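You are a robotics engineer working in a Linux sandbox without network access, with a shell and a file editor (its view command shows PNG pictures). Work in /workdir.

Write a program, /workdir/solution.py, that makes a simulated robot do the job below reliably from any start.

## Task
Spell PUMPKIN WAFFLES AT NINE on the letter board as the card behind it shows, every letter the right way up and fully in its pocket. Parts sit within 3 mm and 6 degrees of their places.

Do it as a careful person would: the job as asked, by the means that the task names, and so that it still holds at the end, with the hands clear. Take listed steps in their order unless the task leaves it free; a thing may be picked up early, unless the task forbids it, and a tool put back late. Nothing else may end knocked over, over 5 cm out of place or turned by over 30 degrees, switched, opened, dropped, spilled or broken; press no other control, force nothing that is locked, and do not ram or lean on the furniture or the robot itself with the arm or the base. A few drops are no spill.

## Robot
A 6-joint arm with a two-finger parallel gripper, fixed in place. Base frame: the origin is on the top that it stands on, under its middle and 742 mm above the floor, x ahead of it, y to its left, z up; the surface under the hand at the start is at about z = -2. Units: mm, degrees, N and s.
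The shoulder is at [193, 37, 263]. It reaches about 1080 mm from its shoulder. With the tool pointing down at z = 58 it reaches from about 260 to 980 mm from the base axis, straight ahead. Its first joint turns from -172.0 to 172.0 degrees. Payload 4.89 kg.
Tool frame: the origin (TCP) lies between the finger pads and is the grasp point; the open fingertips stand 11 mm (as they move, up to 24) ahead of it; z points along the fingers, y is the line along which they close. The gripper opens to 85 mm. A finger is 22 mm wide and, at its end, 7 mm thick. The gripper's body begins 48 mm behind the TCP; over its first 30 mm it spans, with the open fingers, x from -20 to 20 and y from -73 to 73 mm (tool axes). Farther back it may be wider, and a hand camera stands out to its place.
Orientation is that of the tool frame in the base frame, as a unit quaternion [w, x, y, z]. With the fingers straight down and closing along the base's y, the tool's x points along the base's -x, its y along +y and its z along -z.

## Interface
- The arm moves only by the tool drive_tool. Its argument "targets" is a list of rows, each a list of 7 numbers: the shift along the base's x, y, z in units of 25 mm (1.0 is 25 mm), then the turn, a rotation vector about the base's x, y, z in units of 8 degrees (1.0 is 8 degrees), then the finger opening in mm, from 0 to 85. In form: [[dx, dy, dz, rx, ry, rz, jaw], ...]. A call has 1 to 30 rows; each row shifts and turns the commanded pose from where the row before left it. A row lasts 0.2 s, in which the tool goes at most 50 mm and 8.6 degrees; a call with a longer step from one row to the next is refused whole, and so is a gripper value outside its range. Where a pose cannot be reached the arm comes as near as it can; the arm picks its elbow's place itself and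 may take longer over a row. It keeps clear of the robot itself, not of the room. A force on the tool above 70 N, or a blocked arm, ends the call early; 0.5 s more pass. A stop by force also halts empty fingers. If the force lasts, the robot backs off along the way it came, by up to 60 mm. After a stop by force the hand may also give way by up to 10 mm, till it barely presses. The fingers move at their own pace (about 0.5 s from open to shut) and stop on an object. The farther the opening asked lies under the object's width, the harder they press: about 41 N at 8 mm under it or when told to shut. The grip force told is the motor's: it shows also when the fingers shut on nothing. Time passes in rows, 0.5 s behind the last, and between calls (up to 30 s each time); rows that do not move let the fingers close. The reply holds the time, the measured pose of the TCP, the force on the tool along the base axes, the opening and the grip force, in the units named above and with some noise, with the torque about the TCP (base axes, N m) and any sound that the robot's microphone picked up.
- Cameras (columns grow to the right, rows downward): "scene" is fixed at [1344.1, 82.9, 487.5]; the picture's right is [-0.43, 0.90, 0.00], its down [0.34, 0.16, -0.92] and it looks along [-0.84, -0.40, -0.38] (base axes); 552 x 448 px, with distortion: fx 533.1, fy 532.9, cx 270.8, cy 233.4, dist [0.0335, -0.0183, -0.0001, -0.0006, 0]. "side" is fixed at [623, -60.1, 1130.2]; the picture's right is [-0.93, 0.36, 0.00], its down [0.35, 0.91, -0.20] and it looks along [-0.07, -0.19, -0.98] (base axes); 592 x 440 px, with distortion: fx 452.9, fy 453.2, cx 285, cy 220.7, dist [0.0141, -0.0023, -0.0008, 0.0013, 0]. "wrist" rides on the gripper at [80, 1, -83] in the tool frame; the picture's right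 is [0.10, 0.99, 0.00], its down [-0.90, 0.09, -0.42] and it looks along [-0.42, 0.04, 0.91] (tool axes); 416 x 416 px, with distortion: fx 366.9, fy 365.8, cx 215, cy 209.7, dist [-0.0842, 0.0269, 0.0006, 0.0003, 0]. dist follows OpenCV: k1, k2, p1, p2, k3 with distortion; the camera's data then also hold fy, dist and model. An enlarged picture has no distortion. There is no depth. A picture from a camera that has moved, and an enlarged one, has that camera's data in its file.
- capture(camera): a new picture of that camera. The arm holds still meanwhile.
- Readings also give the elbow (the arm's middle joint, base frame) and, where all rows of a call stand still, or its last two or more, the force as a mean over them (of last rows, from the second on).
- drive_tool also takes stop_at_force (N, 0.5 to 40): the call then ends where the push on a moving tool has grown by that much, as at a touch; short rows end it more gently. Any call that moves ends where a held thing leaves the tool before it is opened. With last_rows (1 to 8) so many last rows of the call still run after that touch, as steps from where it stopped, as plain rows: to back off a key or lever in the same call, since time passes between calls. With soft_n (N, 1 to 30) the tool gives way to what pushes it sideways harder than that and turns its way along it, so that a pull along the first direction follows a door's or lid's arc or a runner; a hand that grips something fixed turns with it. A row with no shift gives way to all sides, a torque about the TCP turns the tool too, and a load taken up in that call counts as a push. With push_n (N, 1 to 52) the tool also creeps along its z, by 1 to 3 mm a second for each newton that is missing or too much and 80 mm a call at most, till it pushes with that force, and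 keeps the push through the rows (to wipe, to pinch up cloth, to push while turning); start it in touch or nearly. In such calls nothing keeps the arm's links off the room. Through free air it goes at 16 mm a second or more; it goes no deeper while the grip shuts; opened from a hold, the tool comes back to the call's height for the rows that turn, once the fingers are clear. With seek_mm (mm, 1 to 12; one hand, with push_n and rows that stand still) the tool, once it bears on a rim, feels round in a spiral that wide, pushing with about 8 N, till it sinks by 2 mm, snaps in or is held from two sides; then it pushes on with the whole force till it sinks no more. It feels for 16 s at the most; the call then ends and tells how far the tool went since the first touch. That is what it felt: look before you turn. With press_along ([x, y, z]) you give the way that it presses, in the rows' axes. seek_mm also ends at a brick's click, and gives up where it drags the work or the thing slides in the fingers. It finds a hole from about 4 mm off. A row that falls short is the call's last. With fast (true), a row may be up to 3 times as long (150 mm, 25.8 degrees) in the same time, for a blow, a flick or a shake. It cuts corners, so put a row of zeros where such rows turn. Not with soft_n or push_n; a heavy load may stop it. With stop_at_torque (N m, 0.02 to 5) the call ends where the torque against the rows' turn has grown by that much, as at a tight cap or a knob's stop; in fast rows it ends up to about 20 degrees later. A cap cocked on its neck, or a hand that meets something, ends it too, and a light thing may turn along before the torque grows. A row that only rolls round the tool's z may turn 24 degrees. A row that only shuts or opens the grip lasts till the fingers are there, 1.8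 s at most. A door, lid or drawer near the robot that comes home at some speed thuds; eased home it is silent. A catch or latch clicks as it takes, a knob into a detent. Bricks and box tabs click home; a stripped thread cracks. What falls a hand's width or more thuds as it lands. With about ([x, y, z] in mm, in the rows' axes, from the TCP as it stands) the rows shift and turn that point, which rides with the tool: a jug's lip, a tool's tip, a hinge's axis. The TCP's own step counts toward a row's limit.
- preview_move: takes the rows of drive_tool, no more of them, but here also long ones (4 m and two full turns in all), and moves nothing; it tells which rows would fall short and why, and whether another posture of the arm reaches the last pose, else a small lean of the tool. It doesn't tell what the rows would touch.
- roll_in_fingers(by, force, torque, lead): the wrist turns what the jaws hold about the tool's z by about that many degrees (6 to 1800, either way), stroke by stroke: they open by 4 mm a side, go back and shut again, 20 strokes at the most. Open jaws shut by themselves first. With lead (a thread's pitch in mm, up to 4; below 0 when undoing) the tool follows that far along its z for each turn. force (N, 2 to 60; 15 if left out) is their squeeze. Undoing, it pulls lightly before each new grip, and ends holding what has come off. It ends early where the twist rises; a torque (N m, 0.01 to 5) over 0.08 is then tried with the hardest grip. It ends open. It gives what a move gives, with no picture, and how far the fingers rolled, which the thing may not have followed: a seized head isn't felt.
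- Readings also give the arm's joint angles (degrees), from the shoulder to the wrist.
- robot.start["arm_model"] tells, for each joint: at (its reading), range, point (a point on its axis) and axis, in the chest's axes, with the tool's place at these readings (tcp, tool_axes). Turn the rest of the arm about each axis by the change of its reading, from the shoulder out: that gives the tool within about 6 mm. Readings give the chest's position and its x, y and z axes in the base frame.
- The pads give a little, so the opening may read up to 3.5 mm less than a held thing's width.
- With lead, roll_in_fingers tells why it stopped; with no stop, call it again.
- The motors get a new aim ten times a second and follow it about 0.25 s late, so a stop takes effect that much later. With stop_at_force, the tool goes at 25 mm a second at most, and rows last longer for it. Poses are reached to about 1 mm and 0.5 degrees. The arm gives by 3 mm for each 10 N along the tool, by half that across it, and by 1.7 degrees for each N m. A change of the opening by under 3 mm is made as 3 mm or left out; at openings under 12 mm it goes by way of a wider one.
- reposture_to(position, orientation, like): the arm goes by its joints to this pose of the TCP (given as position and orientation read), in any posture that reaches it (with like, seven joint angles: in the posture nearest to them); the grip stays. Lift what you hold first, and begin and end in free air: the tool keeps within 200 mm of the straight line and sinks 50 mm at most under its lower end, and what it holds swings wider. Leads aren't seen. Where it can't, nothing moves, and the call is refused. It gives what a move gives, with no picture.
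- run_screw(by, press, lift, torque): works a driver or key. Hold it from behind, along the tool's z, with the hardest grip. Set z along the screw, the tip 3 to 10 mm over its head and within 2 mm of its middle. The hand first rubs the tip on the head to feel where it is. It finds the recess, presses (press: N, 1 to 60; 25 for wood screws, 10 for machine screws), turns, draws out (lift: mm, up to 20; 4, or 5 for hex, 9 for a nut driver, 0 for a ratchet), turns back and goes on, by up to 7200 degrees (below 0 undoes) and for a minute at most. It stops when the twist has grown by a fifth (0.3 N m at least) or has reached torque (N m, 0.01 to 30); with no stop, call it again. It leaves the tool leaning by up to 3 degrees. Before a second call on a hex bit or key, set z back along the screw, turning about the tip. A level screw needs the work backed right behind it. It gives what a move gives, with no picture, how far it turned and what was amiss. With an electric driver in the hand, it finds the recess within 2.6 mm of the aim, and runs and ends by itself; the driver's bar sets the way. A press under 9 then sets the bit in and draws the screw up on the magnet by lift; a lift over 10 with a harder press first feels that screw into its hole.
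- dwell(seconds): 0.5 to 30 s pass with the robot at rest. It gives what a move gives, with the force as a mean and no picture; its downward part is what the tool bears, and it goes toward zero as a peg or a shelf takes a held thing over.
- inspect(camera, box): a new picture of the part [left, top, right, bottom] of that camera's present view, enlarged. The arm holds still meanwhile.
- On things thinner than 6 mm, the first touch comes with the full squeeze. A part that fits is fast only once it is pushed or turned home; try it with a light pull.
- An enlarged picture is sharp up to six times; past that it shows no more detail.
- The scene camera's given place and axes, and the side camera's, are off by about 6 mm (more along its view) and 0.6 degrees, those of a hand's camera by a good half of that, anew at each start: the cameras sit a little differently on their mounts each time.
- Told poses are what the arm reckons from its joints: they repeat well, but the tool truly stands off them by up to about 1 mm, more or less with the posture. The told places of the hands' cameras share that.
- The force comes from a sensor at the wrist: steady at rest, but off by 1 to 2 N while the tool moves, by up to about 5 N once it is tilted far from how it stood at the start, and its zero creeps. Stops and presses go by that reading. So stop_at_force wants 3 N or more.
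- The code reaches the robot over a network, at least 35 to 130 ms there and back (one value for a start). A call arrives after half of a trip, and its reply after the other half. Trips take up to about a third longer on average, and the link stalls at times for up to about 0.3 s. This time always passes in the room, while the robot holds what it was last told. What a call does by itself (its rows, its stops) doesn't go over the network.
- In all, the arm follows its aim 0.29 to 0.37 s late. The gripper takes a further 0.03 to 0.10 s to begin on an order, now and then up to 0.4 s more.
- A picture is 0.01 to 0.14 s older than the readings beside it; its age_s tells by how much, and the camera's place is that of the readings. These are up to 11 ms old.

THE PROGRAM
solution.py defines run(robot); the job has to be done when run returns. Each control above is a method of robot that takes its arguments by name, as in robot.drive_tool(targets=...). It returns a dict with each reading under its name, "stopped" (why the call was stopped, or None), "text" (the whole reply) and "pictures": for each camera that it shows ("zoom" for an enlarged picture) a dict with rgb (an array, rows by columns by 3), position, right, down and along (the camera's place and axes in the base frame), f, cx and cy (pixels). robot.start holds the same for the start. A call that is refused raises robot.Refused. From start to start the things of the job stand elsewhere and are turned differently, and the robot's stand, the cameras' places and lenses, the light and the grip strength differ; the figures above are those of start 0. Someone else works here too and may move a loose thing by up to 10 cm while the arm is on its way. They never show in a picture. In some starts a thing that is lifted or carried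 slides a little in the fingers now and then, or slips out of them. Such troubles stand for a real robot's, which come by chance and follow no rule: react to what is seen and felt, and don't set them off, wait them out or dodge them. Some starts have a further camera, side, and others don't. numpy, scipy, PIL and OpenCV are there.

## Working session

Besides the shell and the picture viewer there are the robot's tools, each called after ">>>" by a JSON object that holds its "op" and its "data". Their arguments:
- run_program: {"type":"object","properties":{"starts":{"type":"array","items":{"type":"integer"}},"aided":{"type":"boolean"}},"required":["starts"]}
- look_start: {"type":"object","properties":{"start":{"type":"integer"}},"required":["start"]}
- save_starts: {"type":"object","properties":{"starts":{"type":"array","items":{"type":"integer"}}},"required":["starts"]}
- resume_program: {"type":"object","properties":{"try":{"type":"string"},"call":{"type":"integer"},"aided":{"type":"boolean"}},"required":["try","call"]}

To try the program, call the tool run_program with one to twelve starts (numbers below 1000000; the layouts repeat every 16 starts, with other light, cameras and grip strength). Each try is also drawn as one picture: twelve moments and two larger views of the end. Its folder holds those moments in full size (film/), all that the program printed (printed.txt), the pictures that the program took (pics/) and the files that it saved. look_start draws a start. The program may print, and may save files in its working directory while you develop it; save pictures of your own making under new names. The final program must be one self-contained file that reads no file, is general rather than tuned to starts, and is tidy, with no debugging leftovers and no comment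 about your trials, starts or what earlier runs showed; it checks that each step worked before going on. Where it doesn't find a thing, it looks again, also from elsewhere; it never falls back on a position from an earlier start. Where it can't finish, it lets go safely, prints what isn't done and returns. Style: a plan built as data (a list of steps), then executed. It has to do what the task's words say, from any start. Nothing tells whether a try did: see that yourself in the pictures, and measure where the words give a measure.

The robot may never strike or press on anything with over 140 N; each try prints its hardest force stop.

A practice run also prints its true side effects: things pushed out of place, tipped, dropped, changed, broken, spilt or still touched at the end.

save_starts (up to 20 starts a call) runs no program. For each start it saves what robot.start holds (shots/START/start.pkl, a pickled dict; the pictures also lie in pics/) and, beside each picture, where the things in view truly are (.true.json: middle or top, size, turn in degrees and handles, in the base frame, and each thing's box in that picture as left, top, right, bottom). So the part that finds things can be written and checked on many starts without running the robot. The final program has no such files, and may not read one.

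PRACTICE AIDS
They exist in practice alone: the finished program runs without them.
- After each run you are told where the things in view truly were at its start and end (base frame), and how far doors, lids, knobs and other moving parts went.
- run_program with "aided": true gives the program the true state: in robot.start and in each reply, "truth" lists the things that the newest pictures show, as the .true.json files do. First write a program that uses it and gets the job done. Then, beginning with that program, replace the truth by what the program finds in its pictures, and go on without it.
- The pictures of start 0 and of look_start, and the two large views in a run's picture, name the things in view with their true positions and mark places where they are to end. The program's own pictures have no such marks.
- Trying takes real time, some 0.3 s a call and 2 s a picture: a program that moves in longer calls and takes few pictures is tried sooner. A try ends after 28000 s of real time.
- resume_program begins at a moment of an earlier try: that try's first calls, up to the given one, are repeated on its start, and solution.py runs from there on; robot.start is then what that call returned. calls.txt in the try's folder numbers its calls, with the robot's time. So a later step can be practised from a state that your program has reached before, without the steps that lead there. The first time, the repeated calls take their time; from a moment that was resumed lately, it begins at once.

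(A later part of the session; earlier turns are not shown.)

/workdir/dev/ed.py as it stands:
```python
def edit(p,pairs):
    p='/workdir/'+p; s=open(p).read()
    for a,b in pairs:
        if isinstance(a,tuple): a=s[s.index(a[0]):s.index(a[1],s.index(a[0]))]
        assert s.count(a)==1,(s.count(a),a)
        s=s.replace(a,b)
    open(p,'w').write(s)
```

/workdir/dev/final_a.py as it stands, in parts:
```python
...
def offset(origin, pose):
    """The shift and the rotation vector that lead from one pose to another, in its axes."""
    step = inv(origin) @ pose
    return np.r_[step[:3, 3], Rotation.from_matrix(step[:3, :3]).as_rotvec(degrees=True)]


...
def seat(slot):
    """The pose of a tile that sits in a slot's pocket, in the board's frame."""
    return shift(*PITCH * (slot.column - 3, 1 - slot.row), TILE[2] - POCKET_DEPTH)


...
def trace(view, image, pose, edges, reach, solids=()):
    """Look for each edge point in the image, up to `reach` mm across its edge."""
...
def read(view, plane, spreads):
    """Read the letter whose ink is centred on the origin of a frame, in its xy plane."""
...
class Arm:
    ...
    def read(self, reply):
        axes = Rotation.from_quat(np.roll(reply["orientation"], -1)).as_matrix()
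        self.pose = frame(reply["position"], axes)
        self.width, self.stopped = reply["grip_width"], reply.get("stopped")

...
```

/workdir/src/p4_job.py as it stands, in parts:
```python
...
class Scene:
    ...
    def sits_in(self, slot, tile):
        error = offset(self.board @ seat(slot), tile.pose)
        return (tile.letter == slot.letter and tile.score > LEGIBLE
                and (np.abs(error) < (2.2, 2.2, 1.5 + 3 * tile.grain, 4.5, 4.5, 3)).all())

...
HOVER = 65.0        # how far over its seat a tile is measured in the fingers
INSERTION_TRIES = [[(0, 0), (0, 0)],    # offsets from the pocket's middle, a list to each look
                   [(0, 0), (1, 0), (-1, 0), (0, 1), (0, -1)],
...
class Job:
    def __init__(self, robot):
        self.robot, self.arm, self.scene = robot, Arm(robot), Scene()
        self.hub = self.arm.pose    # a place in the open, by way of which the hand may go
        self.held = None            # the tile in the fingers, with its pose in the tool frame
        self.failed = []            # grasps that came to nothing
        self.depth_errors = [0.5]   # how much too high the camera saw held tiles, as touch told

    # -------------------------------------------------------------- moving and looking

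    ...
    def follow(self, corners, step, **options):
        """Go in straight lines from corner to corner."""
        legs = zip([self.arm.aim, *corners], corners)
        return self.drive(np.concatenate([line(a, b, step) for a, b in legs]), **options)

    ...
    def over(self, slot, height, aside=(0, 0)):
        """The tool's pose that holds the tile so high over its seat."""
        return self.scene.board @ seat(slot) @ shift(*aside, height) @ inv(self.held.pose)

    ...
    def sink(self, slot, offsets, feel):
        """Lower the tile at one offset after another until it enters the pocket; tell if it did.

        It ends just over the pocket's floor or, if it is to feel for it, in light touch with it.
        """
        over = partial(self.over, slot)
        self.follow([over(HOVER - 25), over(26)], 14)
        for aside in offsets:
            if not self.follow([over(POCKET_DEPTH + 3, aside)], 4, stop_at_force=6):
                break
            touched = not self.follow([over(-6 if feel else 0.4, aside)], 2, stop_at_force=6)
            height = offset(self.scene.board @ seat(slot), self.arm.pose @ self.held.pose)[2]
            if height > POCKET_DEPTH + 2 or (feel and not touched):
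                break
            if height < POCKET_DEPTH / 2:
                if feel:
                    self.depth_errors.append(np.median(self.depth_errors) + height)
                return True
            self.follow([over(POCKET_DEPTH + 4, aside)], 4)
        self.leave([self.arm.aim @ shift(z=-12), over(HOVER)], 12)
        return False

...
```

```bash
cd /workdir && cat src/p2_vision.py
```

```text
# ------------------------------------------------------------------ pictures

class View:
    """A picture with its camera; `blinds` are the boxes of the hand that stand in the way."""

    def __init__(self, picture, mount=np.eye(4), blinds=()):
        axes = np.column_stack([picture[name] for name in ("right", "down", "along")])
        self.told = frame(picture["position"], Rotation.from_matrix(axes).as_matrix())
        self.pose = self.told @ mount
        self.blinds = list(blinds)
        self.focal = np.array([picture["f"], picture.get("fy", picture["f"])], float)
        self.centre = np.array([picture["cx"], picture["cy"]], float)
        self.dist = np.array(picture.get("dist", np.zeros(5)), float)
        self.rgb = np.asarray(picture["rgb"], np.float32)
        self.grey = self.rgb.mean(2)
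        self.blue = np.ascontiguousarray(self.rgb[..., 2])
        self.size = np.array(self.grey.shape[::-1])

    @property
    def eye(self):
        return place(self.pose)

    def project(self, points, pose=None):
        pose = self.pose if pose is None else pose
        local = (points - place(pose)) @ pose[:3, :3]
        depth = np.maximum(local[..., 2], 1e-3)
        x, y = local[..., 0] / depth, local[..., 1] / depth
        k1, k2, p1, p2, k3 = self.dist
        r = np.minimum(x * x + y * y, 1.2)
        radial = 1 + r * (k1 + r * (k2 + r * k3))
        a, b = np.clip(x, -1, 1), np.clip(y, -1, 1)
        bent = np.stack([x * radial + 2 * p1 * a * b + p2 * (r + 2 * a * a),
                         y * radial + 2 * p2 * a * b + p1 * (r + 2 * b * b)], -1)
        return bent * self.focal + self.centre

    def onto(self, pixels, plane):
        """Where the rays through pixels meet the xy plane of a frame."""
        matrix = np.array([[self.focal[0], 0, self.centre[0]],
                           [0, self.focal[1], self.centre[1]], [0, 0, 1]])
        flat = cv2.undistortPoints(np.asarray(pixels, float).reshape(-1, 1, 2), matrix, self.dist)
        rays = np.c_[flat[:, 0], np.ones(len(flat))] @ self.pose[:3, :3].T
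        normal = plane[:3, 2]
        reach = (place(plane) - self.eye) @ normal / np.minimum(rays @ normal, -1e-6)
        return self.eye + rays * reach[:, None]

    def inside(self, pixels, margin=2):
        return ((pixels >= margin) & (pixels <= self.size - 1 - margin)).all(-1)

    def shows(self, points, solids=()):
        return (self.inside(self.project(points))
                & ~hidden([*self.blinds, *solids], self.eye, points))

    def grain(self, point):
        """The size of a pixel at a point, in mm."""
        return norm(point - self.eye, axis=-1) / self.focal[0]


def sample(image, pixels, method=cv2.INTER_LINEAR):
    table = np.clip(pixels, -5, 5000).astype(np.float32).reshape(-1, pixels.shape[-2], 2)
    values = cv2.remap(image, table, None, method, borderMode=cv2.BORDER_REPLICATE)
    return values.reshape(pixels.shape[:-1] + image.shape[2:])


def blur(image, sigma):
    return cv2.GaussianBlur(image, (0, 0), max(float(sigma), 0.1))


def morph(image, operation, pixels):
    size = 2 * int(pixels / 2) + 1
    return cv2.morphologyEx(image, operation, np.ones((size, size), np.uint8))


def likeness(values, shades, weights=None):
    """The weighted correlation of sampled values with expected shades, along the last axis."""
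    weights = np.ones(values.shape, np.float32) if weights is None else weights.astype(np.float32)
    total = weights.sum(-1, keepdims=True) + 1e-6
    a = values - (values * weights).sum(-1, keepdims=True) / total
    b = shades - (shades * weights).sum(-1, keepdims=True) / total
    spread = (a * a * weights).sum(-1) * (b * b * weights).sum(-1)
    return (a * b * weights).sum(-1) / np.sqrt(spread + 1e-6)


# ------------------------------------------------------------------ fitting outlines

# Points on edges, each with its tangent; seen from the front, the darker side is to the left.
Outline = namedtuple("Outline", "points tangents")
Traces = namedtuple("Traces", "points pixels normals tried")


def outline(loops, spacing, z=0.0, trim=0.0):
    points, tangents = [], []
    for loop in loops:
        for start, end in zip(loop, np.roll(loop, -1, 0)):
            length = norm(end - start)
            count = max(1, round((length - 2 * trim) / spacing))
            for along in trim + (np.arange(count) + 0.5) / count * (length - 2 * trim):
                points.append([*start + (end - start) * along / length, z])
                tangents.append([*(end - start) / length, 0])
    return Outline(np.array(points), np.array(tangents))


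def joined(*outlines):
    return Outline(*(np.vstack(parts) for parts in zip(*outlines)))


def thinned(edges, count):
    return Outline(*(part[::len(part) // count] for part in edges))


def moved(pose, edges):
    return Outline(apply(pose, edges.points), edges.tangents @ pose[:3, :3].T)


def rectangle(half):
    return np.array([[-1, -1], [1, -1], [1, 1], [-1, 1]]) * half


def silhouette(view, pose):
    """The outer edge of a tile in a picture, where it blooms a little, in the tile's frame."""
    eye = apply(inv(pose), [view.eye])[0]
    radius = TILE_BEVEL + 0.25 * view.grain(place(pose))
    points, tangents = [], []
    for axis, first, second in product(range(3), (-1, 1), (-1, 1)):
        a, b = (axis + 1) % 3, (axis + 2) % 3
        if (first * eye[a] > TILE[a]) == (second * eye[b] > TILE[b]):
            continue
        core, tangent = np.zeros(3), np.eye(3)[axis]
        core[a], core[b] = first * (TILE[a] - TILE_BEVEL), second * (TILE[b] - TILE_BEVEL)
        outward = unit(np.cross(eye - core, tangent))
        side = np.sign(outward[a] * first + outward[b] * second)
        for along in np.arange(3 - TILE[axis], TILE[axis] - 2.9, 2.0):
            points.append(core + side * outward * radius + tangent * along)
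            tangents.append(side * tangent)
    return Outline(np.array(points), np.array(tangents))


def trace(view, image, pose, edges, reach, solids=()):
    """Look for each edge point in the image, up to `reach` mm across its edge."""
    points, tangents = moved(pose, edges)
    shown = view.shows(points, solids)
    if shown.sum() < 8:
        return Traces(np.zeros((0, 3)), np.zeros((0, 2)), np.zeros((0, 2)), 0)
    points, tangents = points[shown], tangents[shown]
    pixels = view.project(points)
    along = unit(view.project(points + 0.1 * tangents) - pixels)
    normals = np.c_[-along[:, 1], along[:, 0]]
    span = np.maximum(reach / view.grain(points), 1.6)
    steps = np.linspace(-1, 1, 21) * span[:, None]
    ahead, behind = (sample(image, pixels[:, None] + (steps + d)[..., None] * normals[:, None],
                            cv2.INTER_CUBIC) for d in (0.8, -0.8))
    rise = ahead - behind
    rows, peak = np.arange(len(points)), np.clip(rise.argmax(1), 1, 19)
    before, best, after = (rise[rows, peak + k] for k in (-1, 0, 1))
    found = (best >= np.maximum(before, after)) & (best > 2.5 + 0.04 * ahead[rows, peak])
    finer = 0.5 * (before - after) / np.minimum(before - 2 * best + after, -1e-6)
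    pixels = pixels + (steps[rows, peak] + finer * span / 10)[:, None] * normals
    return Traces(edges.points[shown][found], pixels[found], normals[found], int(shown.sum()))


def misses(view, pose, traces, camera=None):
    """How many pixels each traced edge lies off the model."""
    pixels = view.project(apply(pose, traces.points), camera)
    return ((pixels - traces.pixels) * traces.normals).sum(1)


def solve(residuals, spreads, scale):
    """Robust least squares, with a prior of the given spreads about zero."""
    spreads = np.asarray(spreads, float)
    change = np.zeros(len(spreads))
    errors = residuals(change)
    slopes = np.column_stack([(residuals(step) - errors) / 0.01
                              for step in 0.01 * np.eye(len(spreads))])
    for width in scale * np.array([3, 2, 1.4, 1, 1]):
        weighted = slopes.T / (1 + (errors / width) ** 2)
        change -= np.linalg.solve(weighted @ slopes + np.diag(spreads ** -2),
                                  weighted @ errors + change * spreads ** -2)
        errors = residuals(change)
    return change


Fit = namedtuple("Fit", "pose support error traces")


def fit(view, image, pose, edges_at, spreads, reaches, solids=()):
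    """Draw a model onto the edges in a picture. `support` is the share of them that agree."""
    for reach in reaches:
        traces = trace(view, image, pose, edges_at(pose), reach, solids)
        if len(traces.points) < 8:
            return Fit(pose, 0.0, 1.0, traces)
        scale = max(0.3, 0.2 * reach / view.grain(place(pose)))
        pose = pose @ nudge(solve(lambda d: misses(view, pose @ nudge(d), traces), spreads, scale))
    errors = np.abs(misses(view, pose, traces))
    return Fit(pose, (errors < 0.8).sum() / traces.tried, np.minimum(errors, 0.8).mean(), traces)


# ------------------------------------------------------------------ reading tiles

def paint(image, loops, origin, scale, shade):
    """Fill outlines, given in mm about a pixel, into an image whose rows run along y."""
    corners = [np.round((loop * scale + origin) * 16).astype(np.int32) for loop in loops]
    cv2.fillPoly(image, corners, shade, shift=4)


class Glyph:
    """A letter's outline, and its shades at the points of FACE."""

    def __init__(self, text):
        self.loops = [np.array([pair.split(",") for pair in loop.split()], float) / 10
                      for loop in text.split("/")]
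        self.edges = outline(self.loops, 1.3, TILE[2])
        ink = np.zeros((441, 441), np.float32)
        paint(ink, self.loops, 220, 10, 1.0)
        self.middle = (np.argwhere(ink).mean(0)[::-1] - 220) / 10
        self.soft, self.sharp = (-sample(blur(ink, sigma), FACE[:, :2] * 10 + 220)
                                 for sigma in (11, 6))


FACE_SHAPE = 23, 27
FACE = grid(np.linspace(-13.5, 13.5, FACE_SHAPE[0]), np.linspace(-16.5, 16.5, FACE_SHAPE[1]),
            [TILE[2]])
FONT = {letter: Glyph(text) for letter, text in GLYPHS.items()}
REVERSIBLE = "IN"
ANGLES = np.arange(0, 360, 6.0)
PROBES = np.array([apply(turn(z=ANGLES), FACE - [*glyph.middle, 0])[..., :2]
                   for glyph in FONT.values()], np.float32)
LEVEL = (20, 20, 0.02, 0.02, 0.02, 20)      # spreads for a tile that lies flat on a known plane
FREE = (20, 20, 20, 20, 20, 20)
LEGIBLE = 0.88                              # the least score of a letter that counts as read


@dataclass(eq=False)
class Tile:
    letter: str
    pose: np.ndarray
    grain: float        # of the picture it was measured in
    score: float = 0.0
    support: float = 0.0

    @property
    def solid(self):
        return self.pose, TILE


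def fit_tile(view, letter, pose, spreads, reaches=(2.0, 1.2, 0.7), solids=()):
    def edges_at(at):
        return joined(FONT[letter].edges, silhouette(view, at))

    result = fit(view, view.blue, pose, edges_at, spreads, reaches, solids)
    points = apply(result.pose, FACE)
    image = blur(view.grey, 0.45 / view.grain(place(pose)))
    shown = view.shows(points)
    shades = sample(image, view.project(points)).reshape(FACE_SHAPE)
    paper = morph(shades, cv2.MORPH_CLOSE, 9)
    score = likeness((shades / (paper + 10)).ravel(), FONT[letter].sharp, shown)
    sound = shown.mean() > 0.75 and result.support > 0.55
    return Tile(letter, result.pose, view.grain(place(pose)),
                (score - (result.error - 0.2) / 10) * sound, result.support)


def right_way_up(view, tile):
    """The pose of a tile whose letter looks the same after a half turn, by an enlarged picture.

    Such a letter is printed a little above and to the left of the middle.
    """
    body = fit(view, view.blue, tile.pose, partial(silhouette, view), LEVEL, (2, 1, 0.5)).pose
    ink = fit(view, view.blue, body, lambda _: FONT[tile.letter].edges, LEVEL, (1, 0.5)).pose
    right, up = offset(body, ink)[:2]
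    return tile.pose @ turn(z=180 * (right - 2 * up > 0.45))


def read(view, plane, spreads):
    """Read the letter whose ink is centred on the origin of a frame, in its xy plane."""
    patch = apply(plane, grid(np.arange(-32, 32.0), np.arange(-32, 32.0), [0]))
    image = blur(view.grey, 0.8 / view.grain(place(plane)))
    patch = np.ascontiguousarray(sample(image, view.project(patch)).reshape(64, 64).T)
    scores = likeness(sample(patch, PROBES + 32),
                      np.array([glyph.soft for glyph in FONT.values()])[:, None])
    readings = []
    for index in np.argsort(-scores.max(1))[:3]:
        letter, best = list(FONT)[index], scores[index].argmax()
        for step in (best, (best + len(ANGLES) // 2) % len(ANGLES)):
            if scores[index, step] > max(0.55, scores.max() - 0.12):
                pose = plane @ turn(z=ANGLES[step]) @ shift(*-FONT[letter].middle, -TILE[2])
                readings.append(fit_tile(view, letter, pose, spreads))
    best = max(readings, key=lambda tile: tile.score, default=None)
    return best if best and best.score > LEGIBLE else None


def ink_blots(view, nearest):
    """The pixels of each dark patch that lies within something bright."""
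    size = 12 * view.focal[0] / nearest
    grey = blur(view.grey, 0.5)
    paper = morph(grey, cv2.MORPH_CLOSE, size)
    for level in (0.55, 0.78):
        ink = (grey < level * paper) & (paper > 45)
        count, labels, stats, _ = cv2.connectedComponentsWithStats(ink.astype(np.uint8), None, 4)
        for label in range(1, count):
            left, top, width, height, area = stats[label]
            if area >= 20 and max(width, height) < 3.2 * size:
                rows, columns = np.nonzero(labels[top:top + height, left:left + width] == label)
                yield np.c_[columns + left, rows + top]


def read_blot(view, pixels, plane, spreads):
    """Read a blot as a letter that lies in the given plane, if it has the size of one."""
    points = view.onto(pixels, plane)
    middle = points.mean(0)
    if not 7.5 < norm(points - middle, axis=1).max() < 21 or view.grain(middle) > 1.9:
        return None
    return read(view, frame(middle, plane[:3, :3]), spreads)


# ------------------------------------------------------------------ tiles that lie askew

# A picture at half its size: the point behind each pixel, and its label: 1 where it is as pale
# as a tile, -1 where it is not, 0 where known things are in the way.
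Patches = namedtuple("Patches", "view points labels")


def pale(view, grain, white):
    """Which pixels have the tint of a tile and are brighter than what lies around them."""
    plain = morph(blur(view.rgb, 0.7), cv2.MORPH_CLOSE, 7 / grain) / np.float32(white)
    red, _, blue = np.moveaxis(plain, -1, 0)
    rise = blue - morph(blue.copy(), cv2.MORPH_OPEN, 60 / grain)
    return (rise > 0.2) & (blue > 0.5) & (blue > 0.93 * red)


def pale_spots(patches):
    """The middles of pale patches with the size of a tile's face and, unlike glare, sharp edges."""
    view, points, labels = patches
    grain = 2 * np.median(view.grain(points))
    steps = morph(blur(view.blue, 0.7), cv2.MORPH_GRADIENT, 5)[::2, ::2]
    count, blobs = cv2.connectedComponents(morph(np.uint8(labels > 0), cv2.MORPH_OPEN, 8 / grain))
    for blob in range(1, count):
        rim = morph(np.uint8(blobs == blob), cv2.MORPH_GRADIENT, 3) > 0
        rays = points[blobs == blob] - view.eye
        part = view.eye + rays * (rays[:, 2].max() + 2 * TILE[2]) / rays[:, 2:]
        middle = part.mean(0)
        if 8.5 < norm(part - middle, axis=1).max() < 56 and np.median(steps[rim]) > 38:
            yield middle


def cover(poses, eye, points):
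    """Whether a tile at each pose hides each point, and how far its face there points upward."""
    axes = poses[:, :3, :3].astype(np.float32)
    start = np.float32(eye - place(poses))[:, None] @ axes
    rays = np.float32(points - eye) @ axes + np.float32(1e-6)
    ahead = np.float32(TILE) * np.sign(rays)
    enter, leave = (-ahead - start) / rays, (ahead - start) / rays
    first = enter.max(-1, keepdims=True)
    upward = ((enter == first) * -np.sign(rays) * axes[:, None, 2]).sum(-1)
    return first[..., 0] < np.minimum(leave.min(-1), 1), upward


def fit_block(sightings, centre, level):
    """The pose of a tile near a point whose upper faces best cover the pale patches.

    Also gives the mean label under these faces. The lettered face may be either broad face.
    """
    random = np.random.default_rng(0)

    def judge(poses, middle, reach, count):
        scores, sums, weights = np.zeros((3, len(poses)))
        for view, points, labels in sightings:
            off = norm(np.cross(unit(points - view.eye), middle - view.eye), axis=-1)
            near = random.permutation(np.flatnonzero((off < reach) & (labels != 0)))[:count]
            hits, upward = cover(poses, view.eye, points.reshape(-1, 3)[near])
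            lit, seen = hits * np.clip(2 * upward - 0.5, 0, 1), labels.ravel()[near]
            scores += lit @ seen + 0.4 * (hits - lit) @ (seen > 0)
            sums, weights = sums + lit @ seen, weights + lit.sum(1)
        return scores, sums / (weights + 20)

    def scatter(poses, mm, degrees):
        steps = random.normal(size=(6, len(poses)))
        poses = shift(*mm * steps[:3]) @ poses @ turn(*degrees * steps[3:])
        poses[:, 2, 3] = np.maximum(poses[:, 2, 3], level - 1 + np.abs(poses[:, 2, :3]) @ TILE)
        return poses

    results = []
    for stance in (np.eye(4), turn(x=90), turn(y=90)):
        poses = scatter(frame(centre) @ turn(z=np.linspace(0, 180, 600)) @ stance, 9, 12)
        for mm in np.geomspace(5, 0.4, 12):
            middle = centre if mm > 2 else place(poses[0])
            best = poses[np.argsort(-judge(poses, middle, 32 + 5 * mm, 500)[0])[:20]]
            poses = np.concatenate([best, scatter(np.repeat(best, 8, 0), mm, 2.5 * mm)])
        results.append(poses[0])
    scores, fills = judge(np.array(results), centre, 60, 5000)
    return results[scores.argmax()], fills[scores.argmax()]


def read_block(views, pose, letter):
    """The tile with this block's pose. If no letter shows, it has the given one, face down."""
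    faces = [pose, pose @ turn(x=180)]
    readings = []
    for view, face in product(views, faces):
        if unit(view.eye - place(face)) @ face[:3, 2] > 0.3:
            plane = face @ shift(z=TILE[2])
            for pixels in ink_blots(view, norm(view.eye - place(plane))):
                if norm(view.onto(pixels.mean(0), plane) - place(plane)) < 18:
                    readings.append(read_blot(view, pixels, plane, (20, 20, 1, 1, 1, 20)))
    readings = [tile for tile in readings if tile and norm(place(tile.pose) - place(pose)) < 14]
    unseen = min(faces, key=lambda face: max(unit(view.eye - place(face)) @ face[:3, 2]
                                             for view in views))
    return max(readings, key=lambda tile: tile.score / tile.grain ** 0.05,
               default=Tile(letter, unseen, np.inf))


# ------------------------------------------------------------------ finding board, card and wall

Pattern = namedtuple("Pattern", "image slope height")
PATTERN_ORIGIN = np.array([190, 160])


def board_pattern(filled=()):
    image = np.ones(2 * PATTERN_ORIGIN[::-1], np.float32)
    paint(image, [rectangle(PANEL)], PATTERN_ORIGIN, 1, 0.0)
    for slot in filled:
        paint(image, [rectangle(TILE[:2])], PATTERN_ORIGIN + place(seat(slot))[:2], 1, 1.0)
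    return Pattern(image, BOARD_SLOPE, BOARD_HEIGHT), (BOARD + 20, BOARD + 20)


def card_pattern():
    image = np.ones(2 * PATTERN_ORIGIN[::-1], np.float32)
    paint(image, [rectangle((134.5, 78))], PATTERN_ORIGIN, 1, 0.0)
    for slot in LETTERED:
        middle = PATTERN_ORIGIN + CARD_PITCH * (slot.column - 3, 1 - slot.row)
        paint(image, [rectangle((16.2, 21))], middle, 1, 1.0)
        paint(image, FONT[slot.letter].loops, middle, 1.08, 0.0)
    return Pattern(image, CARD_SLOPE, CARD_HEIGHT), ((148, 86), (148, 95))


def locate(view, model, level, spots, solids=()):
    """The pose at which a flat pattern best matches the picture, and its likeness.

    `spots` holds the rows (x, y, heading) to begin from.
    """
    pattern, (low, high) = model
    image = np.log(view.rgb[..., 0] + 20)
    grain = view.grain(np.r_[spots[:, :2].mean(0), level])

    def pose_at(spot):
        x, y, angle = np.moveaxis(spot, -1, 0)
        return shift(x, y, level + pattern.height) @ turn(z=angle) @ turn(x=pattern.slope)

    def scorer(sigma, count):
        points = np.random.default_rng(0).uniform(np.negative(low), high, (count, 2))
        shades = sample(blur(pattern.image, sigma), points + PATTERN_ORIGIN)
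        soft = blur(image, 0.8 * sigma / grain)

        def score(spot):
            world = apply(pose_at(spot), np.c_[points, np.zeros(count)])
            pixels = view.project(world)
            shown = view.inside(pixels) & ~hidden([*view.blinds, *solids], view.eye, world)
            share = np.minimum(shown.mean(-1) / 0.6, 1)
            return likeness(sample(soft, pixels), shades, shown) * share
        return score

    rough, fine = scorer(8, 260), scorer(3, 1500)
    scores = np.concatenate([rough(part) for part in np.array_split(spots, len(spots) // 2000 + 1)])
    starts = []
    for spot in spots[np.argsort(-scores)[:400]]:
        if len(starts) < 5 and all(norm((spot - other) * (1, 1, 2)) > 30 for other in starts):
            starts.append(spot)
    results = []
    for spot in starts:
        for score, step in ((rough, 6), (fine, 3)):
            simplex = spot + step * np.vstack([np.zeros(3), np.eye(3)])
            result = minimize(lambda s: -score(s), spot, method="Nelder-Mead",
                              options=dict(initial_simplex=simplex, xatol=0.3, fatol=1e-3))
            spot = result.x
        results.append((pose_at(spot), -result.fun))
    return max(results, key=lambda result: result[1])


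FRAME_EDGE = outline([rectangle(PANEL)], 4, z=1.3, trim=6)


def rims(slots):
    return outline([rectangle(POCKET) + place(seat(slot))[:2] for slot in slots], 3, trim=3)


def calibrate(sightings, board, mount):
    """The board's pose and the camera's mount that best explain (view, traces) of the board."""
    def residuals(change):
        return np.concatenate([
            misses(view, board @ nudge(change[:6]), traces, view.told @ mount @ nudge(change[6:]))
            for view, traces in sightings])

    for scale in (30, 4, 0.6, 0.6):
        change = solve(residuals, (20, 20, 20, 5, 5, 5, 2, 2, 2, 0.3, 0.3, 0.3), scale)
        board, mount = board @ nudge(change[:6]), mount @ nudge(change[6:])
    return board, mount, np.median(np.abs(residuals(np.zeros(12))))


def locate_wall(views, level, card, solids):
    """The table's back edge, where wood meets the pale wall, as a frame with y into the wall."""
    along = np.arange(-640, 641, 16.0)
    across = np.arange(40, 261, 2.0)
    points = grid(across, along, [0])[:, [1, 0, 2]].reshape(len(across), len(along), 3)
    woods = [blur((view.rgb[..., 0] - view.blue) / (view.rgb[..., 0] + view.blue + 10), 1)
             for view in views]
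    best = (-np.inf, None)
    for angle in np.arange(-22, 22.1, 0.5):
        base = upright(card, level) @ turn(z=angle)
        world = apply(base, points.reshape(-1, 3)).reshape(points.shape)
        drops, counts = 0, 0
        for view, wood in zip(views, woods):
            values, shown = sample(wood, view.project(world)), view.shows(world, solids)
            shown = shown[:-8] & shown[8:]
            drops = drops + (np.clip(values[:-8] - values[8:], -0.1, 0.2) * shown).sum(1)
            counts = counts + shown.sum(1)
        scores = np.convolve(drops / (counts + 10), np.ones(5) / 5, "same")
        if scores.max() > best[0]:
            best = scores.max(), base @ shift(y=across[scores.argmax() + 4])
    return best[1], best[0]
```

```bash
cd /workdir && cat > dev/t35.py <<'E'
import re,glob,numpy as np
for f in sorted(glob.glob('runs/02[0-3]_*/trace.txt')+glob.glob('runs/01[5-9]_*/trace.txt')):
    t=open(f).read()
    a,b=t.split('STEP check the board',1) if 'STEP check the board' in t else (t,'')
    out=[]
    for part in (a,b):
        m=re.findall(r'shows_seated (\w+) (\w) ([\d.]+) \[(.*?)\]',part)
        if not m: continue
        e=np.array([[float(v) for v in x[3].split()] for x in m if x[0]=='True'])
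        if len(e): out.append('F%d xy %.1f z %.1f..%.1f tilt %.1f yaw %.1f'%(sum(x[0]=='False' for x in m),abs(e[:,:2]).max(),e[:,2].min(),e[:,2].max(),abs(e[:,3:5]).max(),abs(e[:,5]).max()))
    print(f[5:-10],' | '.join(out))
E
python3 dev/t35.py; cat dev/build.py | head -40
```

```text
015_start13 F0 xy 1.1 z 0.0..1.5 tilt 2.9 yaw 0.8 | F2 xy 1.5 z -1.9..1.4 tilt 2.3 yaw 1.0
015_start14 F0 xy 1.0 z -1.4..1.3 tilt 3.0 yaw 0.6 | F8 xy 1.5 z -2.4..1.2 tilt 3.9 yaw 0.5
015_start15 F0 xy 0.8 z -0.8..0.8 tilt 2.5 yaw 0.4 | F1 xy 1.5 z -2.4..1.7 tilt 1.5 yaw 0.5
015_start19 F1 xy 1.2 z -2.5..-0.0 tilt 4.0 yaw 0.6 | F8 xy 1.2 z -2.1..-0.4 tilt 2.5 yaw 0.3
015_start20 F0 xy 0.6 z -1.3..1.1 tilt 1.9 yaw 0.5 | F6 xy 1.3 z -2.5..-0.1 tilt 1.5 yaw 0.7
015_start21 F0 xy 0.7 z -1.3..0.6 tilt 1.8 yaw 0.4 | F31 xy 1.7 z -2.5..0.5 tilt 4.0 yaw 0.4
015_start23 F0 xy 1.3 z -0.2..1.0 tilt 1.1 yaw 0.3 | F19 xy 1.9 z -2.5..0.7 tilt 3.7 yaw 0.4
015_start25 F1 xy 0.8 z -0.4..1.2 tilt 3.8 yaw 0.4 | F14 xy 1.5 z -2.1..2.0 tilt 3.9 yaw 0.7
015_start26 F2 xy 1.5 z -1.7..0.5 tilt 3.5 yaw 0.5 | F3 xy 1.1 z -1.8..-0.0 tilt 1.6 yaw 0.3
016_start10 
016_start21 
017_start10 F0 xy 0.9 z -0.9..0.1 tilt 2.0 yaw 0.3 | F0 xy 0.8 z -2.5..-1.0 tilt 1.3 yaw 0.5
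018_start10 F0 xy 0.9 z -0.7..0.0 tilt 1.1 yaw 0.3
018_start11 F0 xy 0.8 z -0.9..0.3 tilt 1.6 yaw 0.5 | F0 xy 1.4 z -2.9..-0.9 tilt 2.0 yaw 0.8
018_start12 F0 xy 0.8 z -0.3..0.7 tilt 1.5 yaw 0.6 | F0 xy 1.1 z -1.9..0.4 tilt 1.4 yaw 0.5
018_start16 F0 xy 0.7 z -1.1..0.4 tilt 1.1 yaw 0.8 | F0 xy 0.9 z -2.8..-0.9 tilt 1.4 yaw 0.5
019_start10 F0 xy 0.9 z -0.9..-0.0 tilt 1.7 yaw 0.4 | F0 xy 0.8 z -2.6..-0.9 tilt 1.3 yaw 0.5
019_start12 F0 xy 0.8 z -0.0..0.8 tilt 1.8 yaw 0.6 | F0 xy 1.1 z -2.0..1.2 tilt 1.5 yaw 0.8
019_start7 F0 xy 0.6 z -0.5..0.2 tilt 0.9 yaw 0.4 | F0 xy 0.7 z -2.2..-0.5 tilt 1.2 yaw 0.4
020_start12 F0 xy 0.7 z 0.0..0.8 tilt 1.4 yaw 0.4 | F0 xy 1.0 z -2.0..1.2 tilt 1.6 yaw 0.4
020_start21 F0 xy 0.8 z -0.6..0.6 tilt 1.4 yaw 0.4 | F0 xy 0.7 z -1.4..0.3 tilt 2.3 yaw 0.5
020_start33 F0 xy 0.8 z 0.1..0.9 tilt 1.4 yaw 0.3 | F0 xy 0.8 z -1.5..1.2 tilt 1.5 yaw 0.5
020_start40 F0 xy 0.9 z -1.0..0.0 tilt 1.9 yaw 0.8 | F0 xy 1.2 z -3.4..-0.9 tilt 1.3 yaw 0.6
022_start160 F0 xy 0.8 z -0.5..0.6 tilt 1.6 yaw 0.9 | F0 xy 0.9 z -1.7..1.2 tilt 1.9 yaw 0.8
022_start177 F0 xy 1.1 z -1.1..0.9 tilt 2.4 yaw 0.7 | F0 xy 1.0 z -1.7..0.3 tilt 1.4 yaw 0.3
022_start262 
023_start262 F0 xy 0.7 z -1.3..-0.6 tilt 1.0 yaw 0.7 | F0 xy 1.4 z -3.4..-1.2 tilt 1.4 yaw 0.5
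023_start296 F0 xy 0.7 z -0.8..0.4 tilt 0.8 yaw 0.4 | F0 xy 1.1 z -2.3..-0.6 tilt 1.5 yaw 0.3
023_start313 F0 xy 1.0 z 0.1..1.0 tilt 1.1 yaw 0.4 | F0 xy 0.9 z -1.4..0.9 tilt 1.4 yaw 0.5
023_start330 F0 xy 0.9 z -0.1..1.1 tilt 1.7 yaw 0.7 | F0 xy 1.1 z -1.7..1.5 tilt 1.4 yaw 0.7
023_start347 F0 xy 0.8 z -0.6..0.0 tilt 0.8 yaw 0.4 | F0 xy 1.0 z -2.5..-0.9 tilt 1.8 yaw 0.6
023_start364 F0 xy 0.8 z -0.6..0.7 tilt 1.3 yaw 0.4 | F0 xy 1.1 z -3.4..-1.1 tilt 2.9 yaw 0.6
023_start381 F0 xy 1.2 z -0.8..0.1 tilt 1.5 yaw 0.7 | F0 xy 1.1 z -1.9..-0.1 tilt 1.9 yaw 0.5
023_start398 F0 xy 0.8 z -0.9..0.3 tilt 1.4 yaw 0.4 | F0 xy 0.9 z -1.7..-0.5 tilt 1.4 yaw 0.3
023_start415 F0 xy 0.7 z -1.2..0.2 tilt 1.0 yaw 0.5 | F0 xy 0.9 z -2.4..-0.8 tilt 1.3 yaw 0.5
023_start422 F0 xy 0.7 z -0.9..0.3 tilt 1.5 yaw 0.5 | F0 xy 1.3 z -2.4..-1.0 tilt 1.3 yaw 0.5
023_start435 F0 xy 1.0 z 0.2..1.5 tilt 1.8 yaw 0.5 | F0 xy 1.0 z -1.8..1.1 tilt 1.6 yaw 0.4
023_start452 F0 xy 0.8 z -0.6..0.2 tilt 0.9 yaw 0.3 | F0 xy 0.9 z -3.2..-1.0 tilt 1.4 yaw 0.4
import sys
parts=['p1_head','p2_vision','p3_arm','p4_job']
mode=sys.argv[1] if len(sys.argv)>1 else 'dev'
if mode.endswith('.py'): parts=parts[:3]
src='\n'.join(open(f'/workdir/src/{p}.py').read().strip('\n')+'\n\n' for p in parts).rstrip('\n')+'\n'
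if mode.endswith('.py'): src+='\n\n'+open(mode).read()
if mode in('dev','sab'): src+='\n\n'+open('/workdir/dev/wrap.py').read()
if mode=='sab': src+='\n\nSAB_SLOTS=[3,4,5,7,9,11,13,15]\nSAB_KINDS=%r\n'%(sys.argv[2:] or 'board board row edge front tilt tilt tiltboard'.split())+open('/workdir/dev/sabotage.py').read()
open('/workdir/solution.py','w').write(src)
print(len(src.splitlines()),'lines')
```

```bash
cd /workdir && rm -rf src_v4 && cp -r src src_v4 && cd dev && python3 - <<'E'
from ed import edit
edit('src/p4_job.py', [
('''        error = offset(self.board @ seat(slot), tile.pose)
        return (tile.letter''','''        error = offset(self.board @ seat(slot), tile.pose)
        error[2] = max(error[2], error[2] / 2)      # a tile can only seem to lie too low
        return (tile.letter'''),
('''        self.depth_errors = [0.5]   # how much too high the camera saw held tiles, as touch told
''','''        self.depth_errors = [0.5]   # how much too high the camera saw held tiles, as touch told
        self.trims = np.zeros((2, 2))   # where to aim in a pocket, for the hand either way round
'''),
('''        over = partial(self.over, slot)
        self.follow([over(HOVER - 25), over(26)], 14)
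        for aside in offsets:
''','''        over, trim = partial(self.over, slot), self.trims[int(self.held.pose[1, 1] > 0)]
        self.follow([over(HOVER - 25), over(26)], 14)
        for aside in trim + offsets:
'''),
('''                    self.depth_errors.append(np.median(self.depth_errors) + height)
                return True''','''                    self.depth_errors.append(np.median(self.depth_errors) + height)
                trim[:] = np.clip((trim + aside) / 2, -1, 1)
                return True'''),
("# offsets from the pocket's middle, a list to each look","# offsets from the aim, a list to each look"),
])
edit('src/p2_vision.py', [("right - 2 * up > 0.45","right - 2 * up > 0.5")])
E
cd .. && python3 dev/build.py dev && grep -n "sink\|lowered" dev/wrap.py
```

```text
1889 lines
77:            dbg("   lowered", np.r_[(p[:2] + PITCH / 2) % PITCH - PITCH / 2, p[2] - 2])
```

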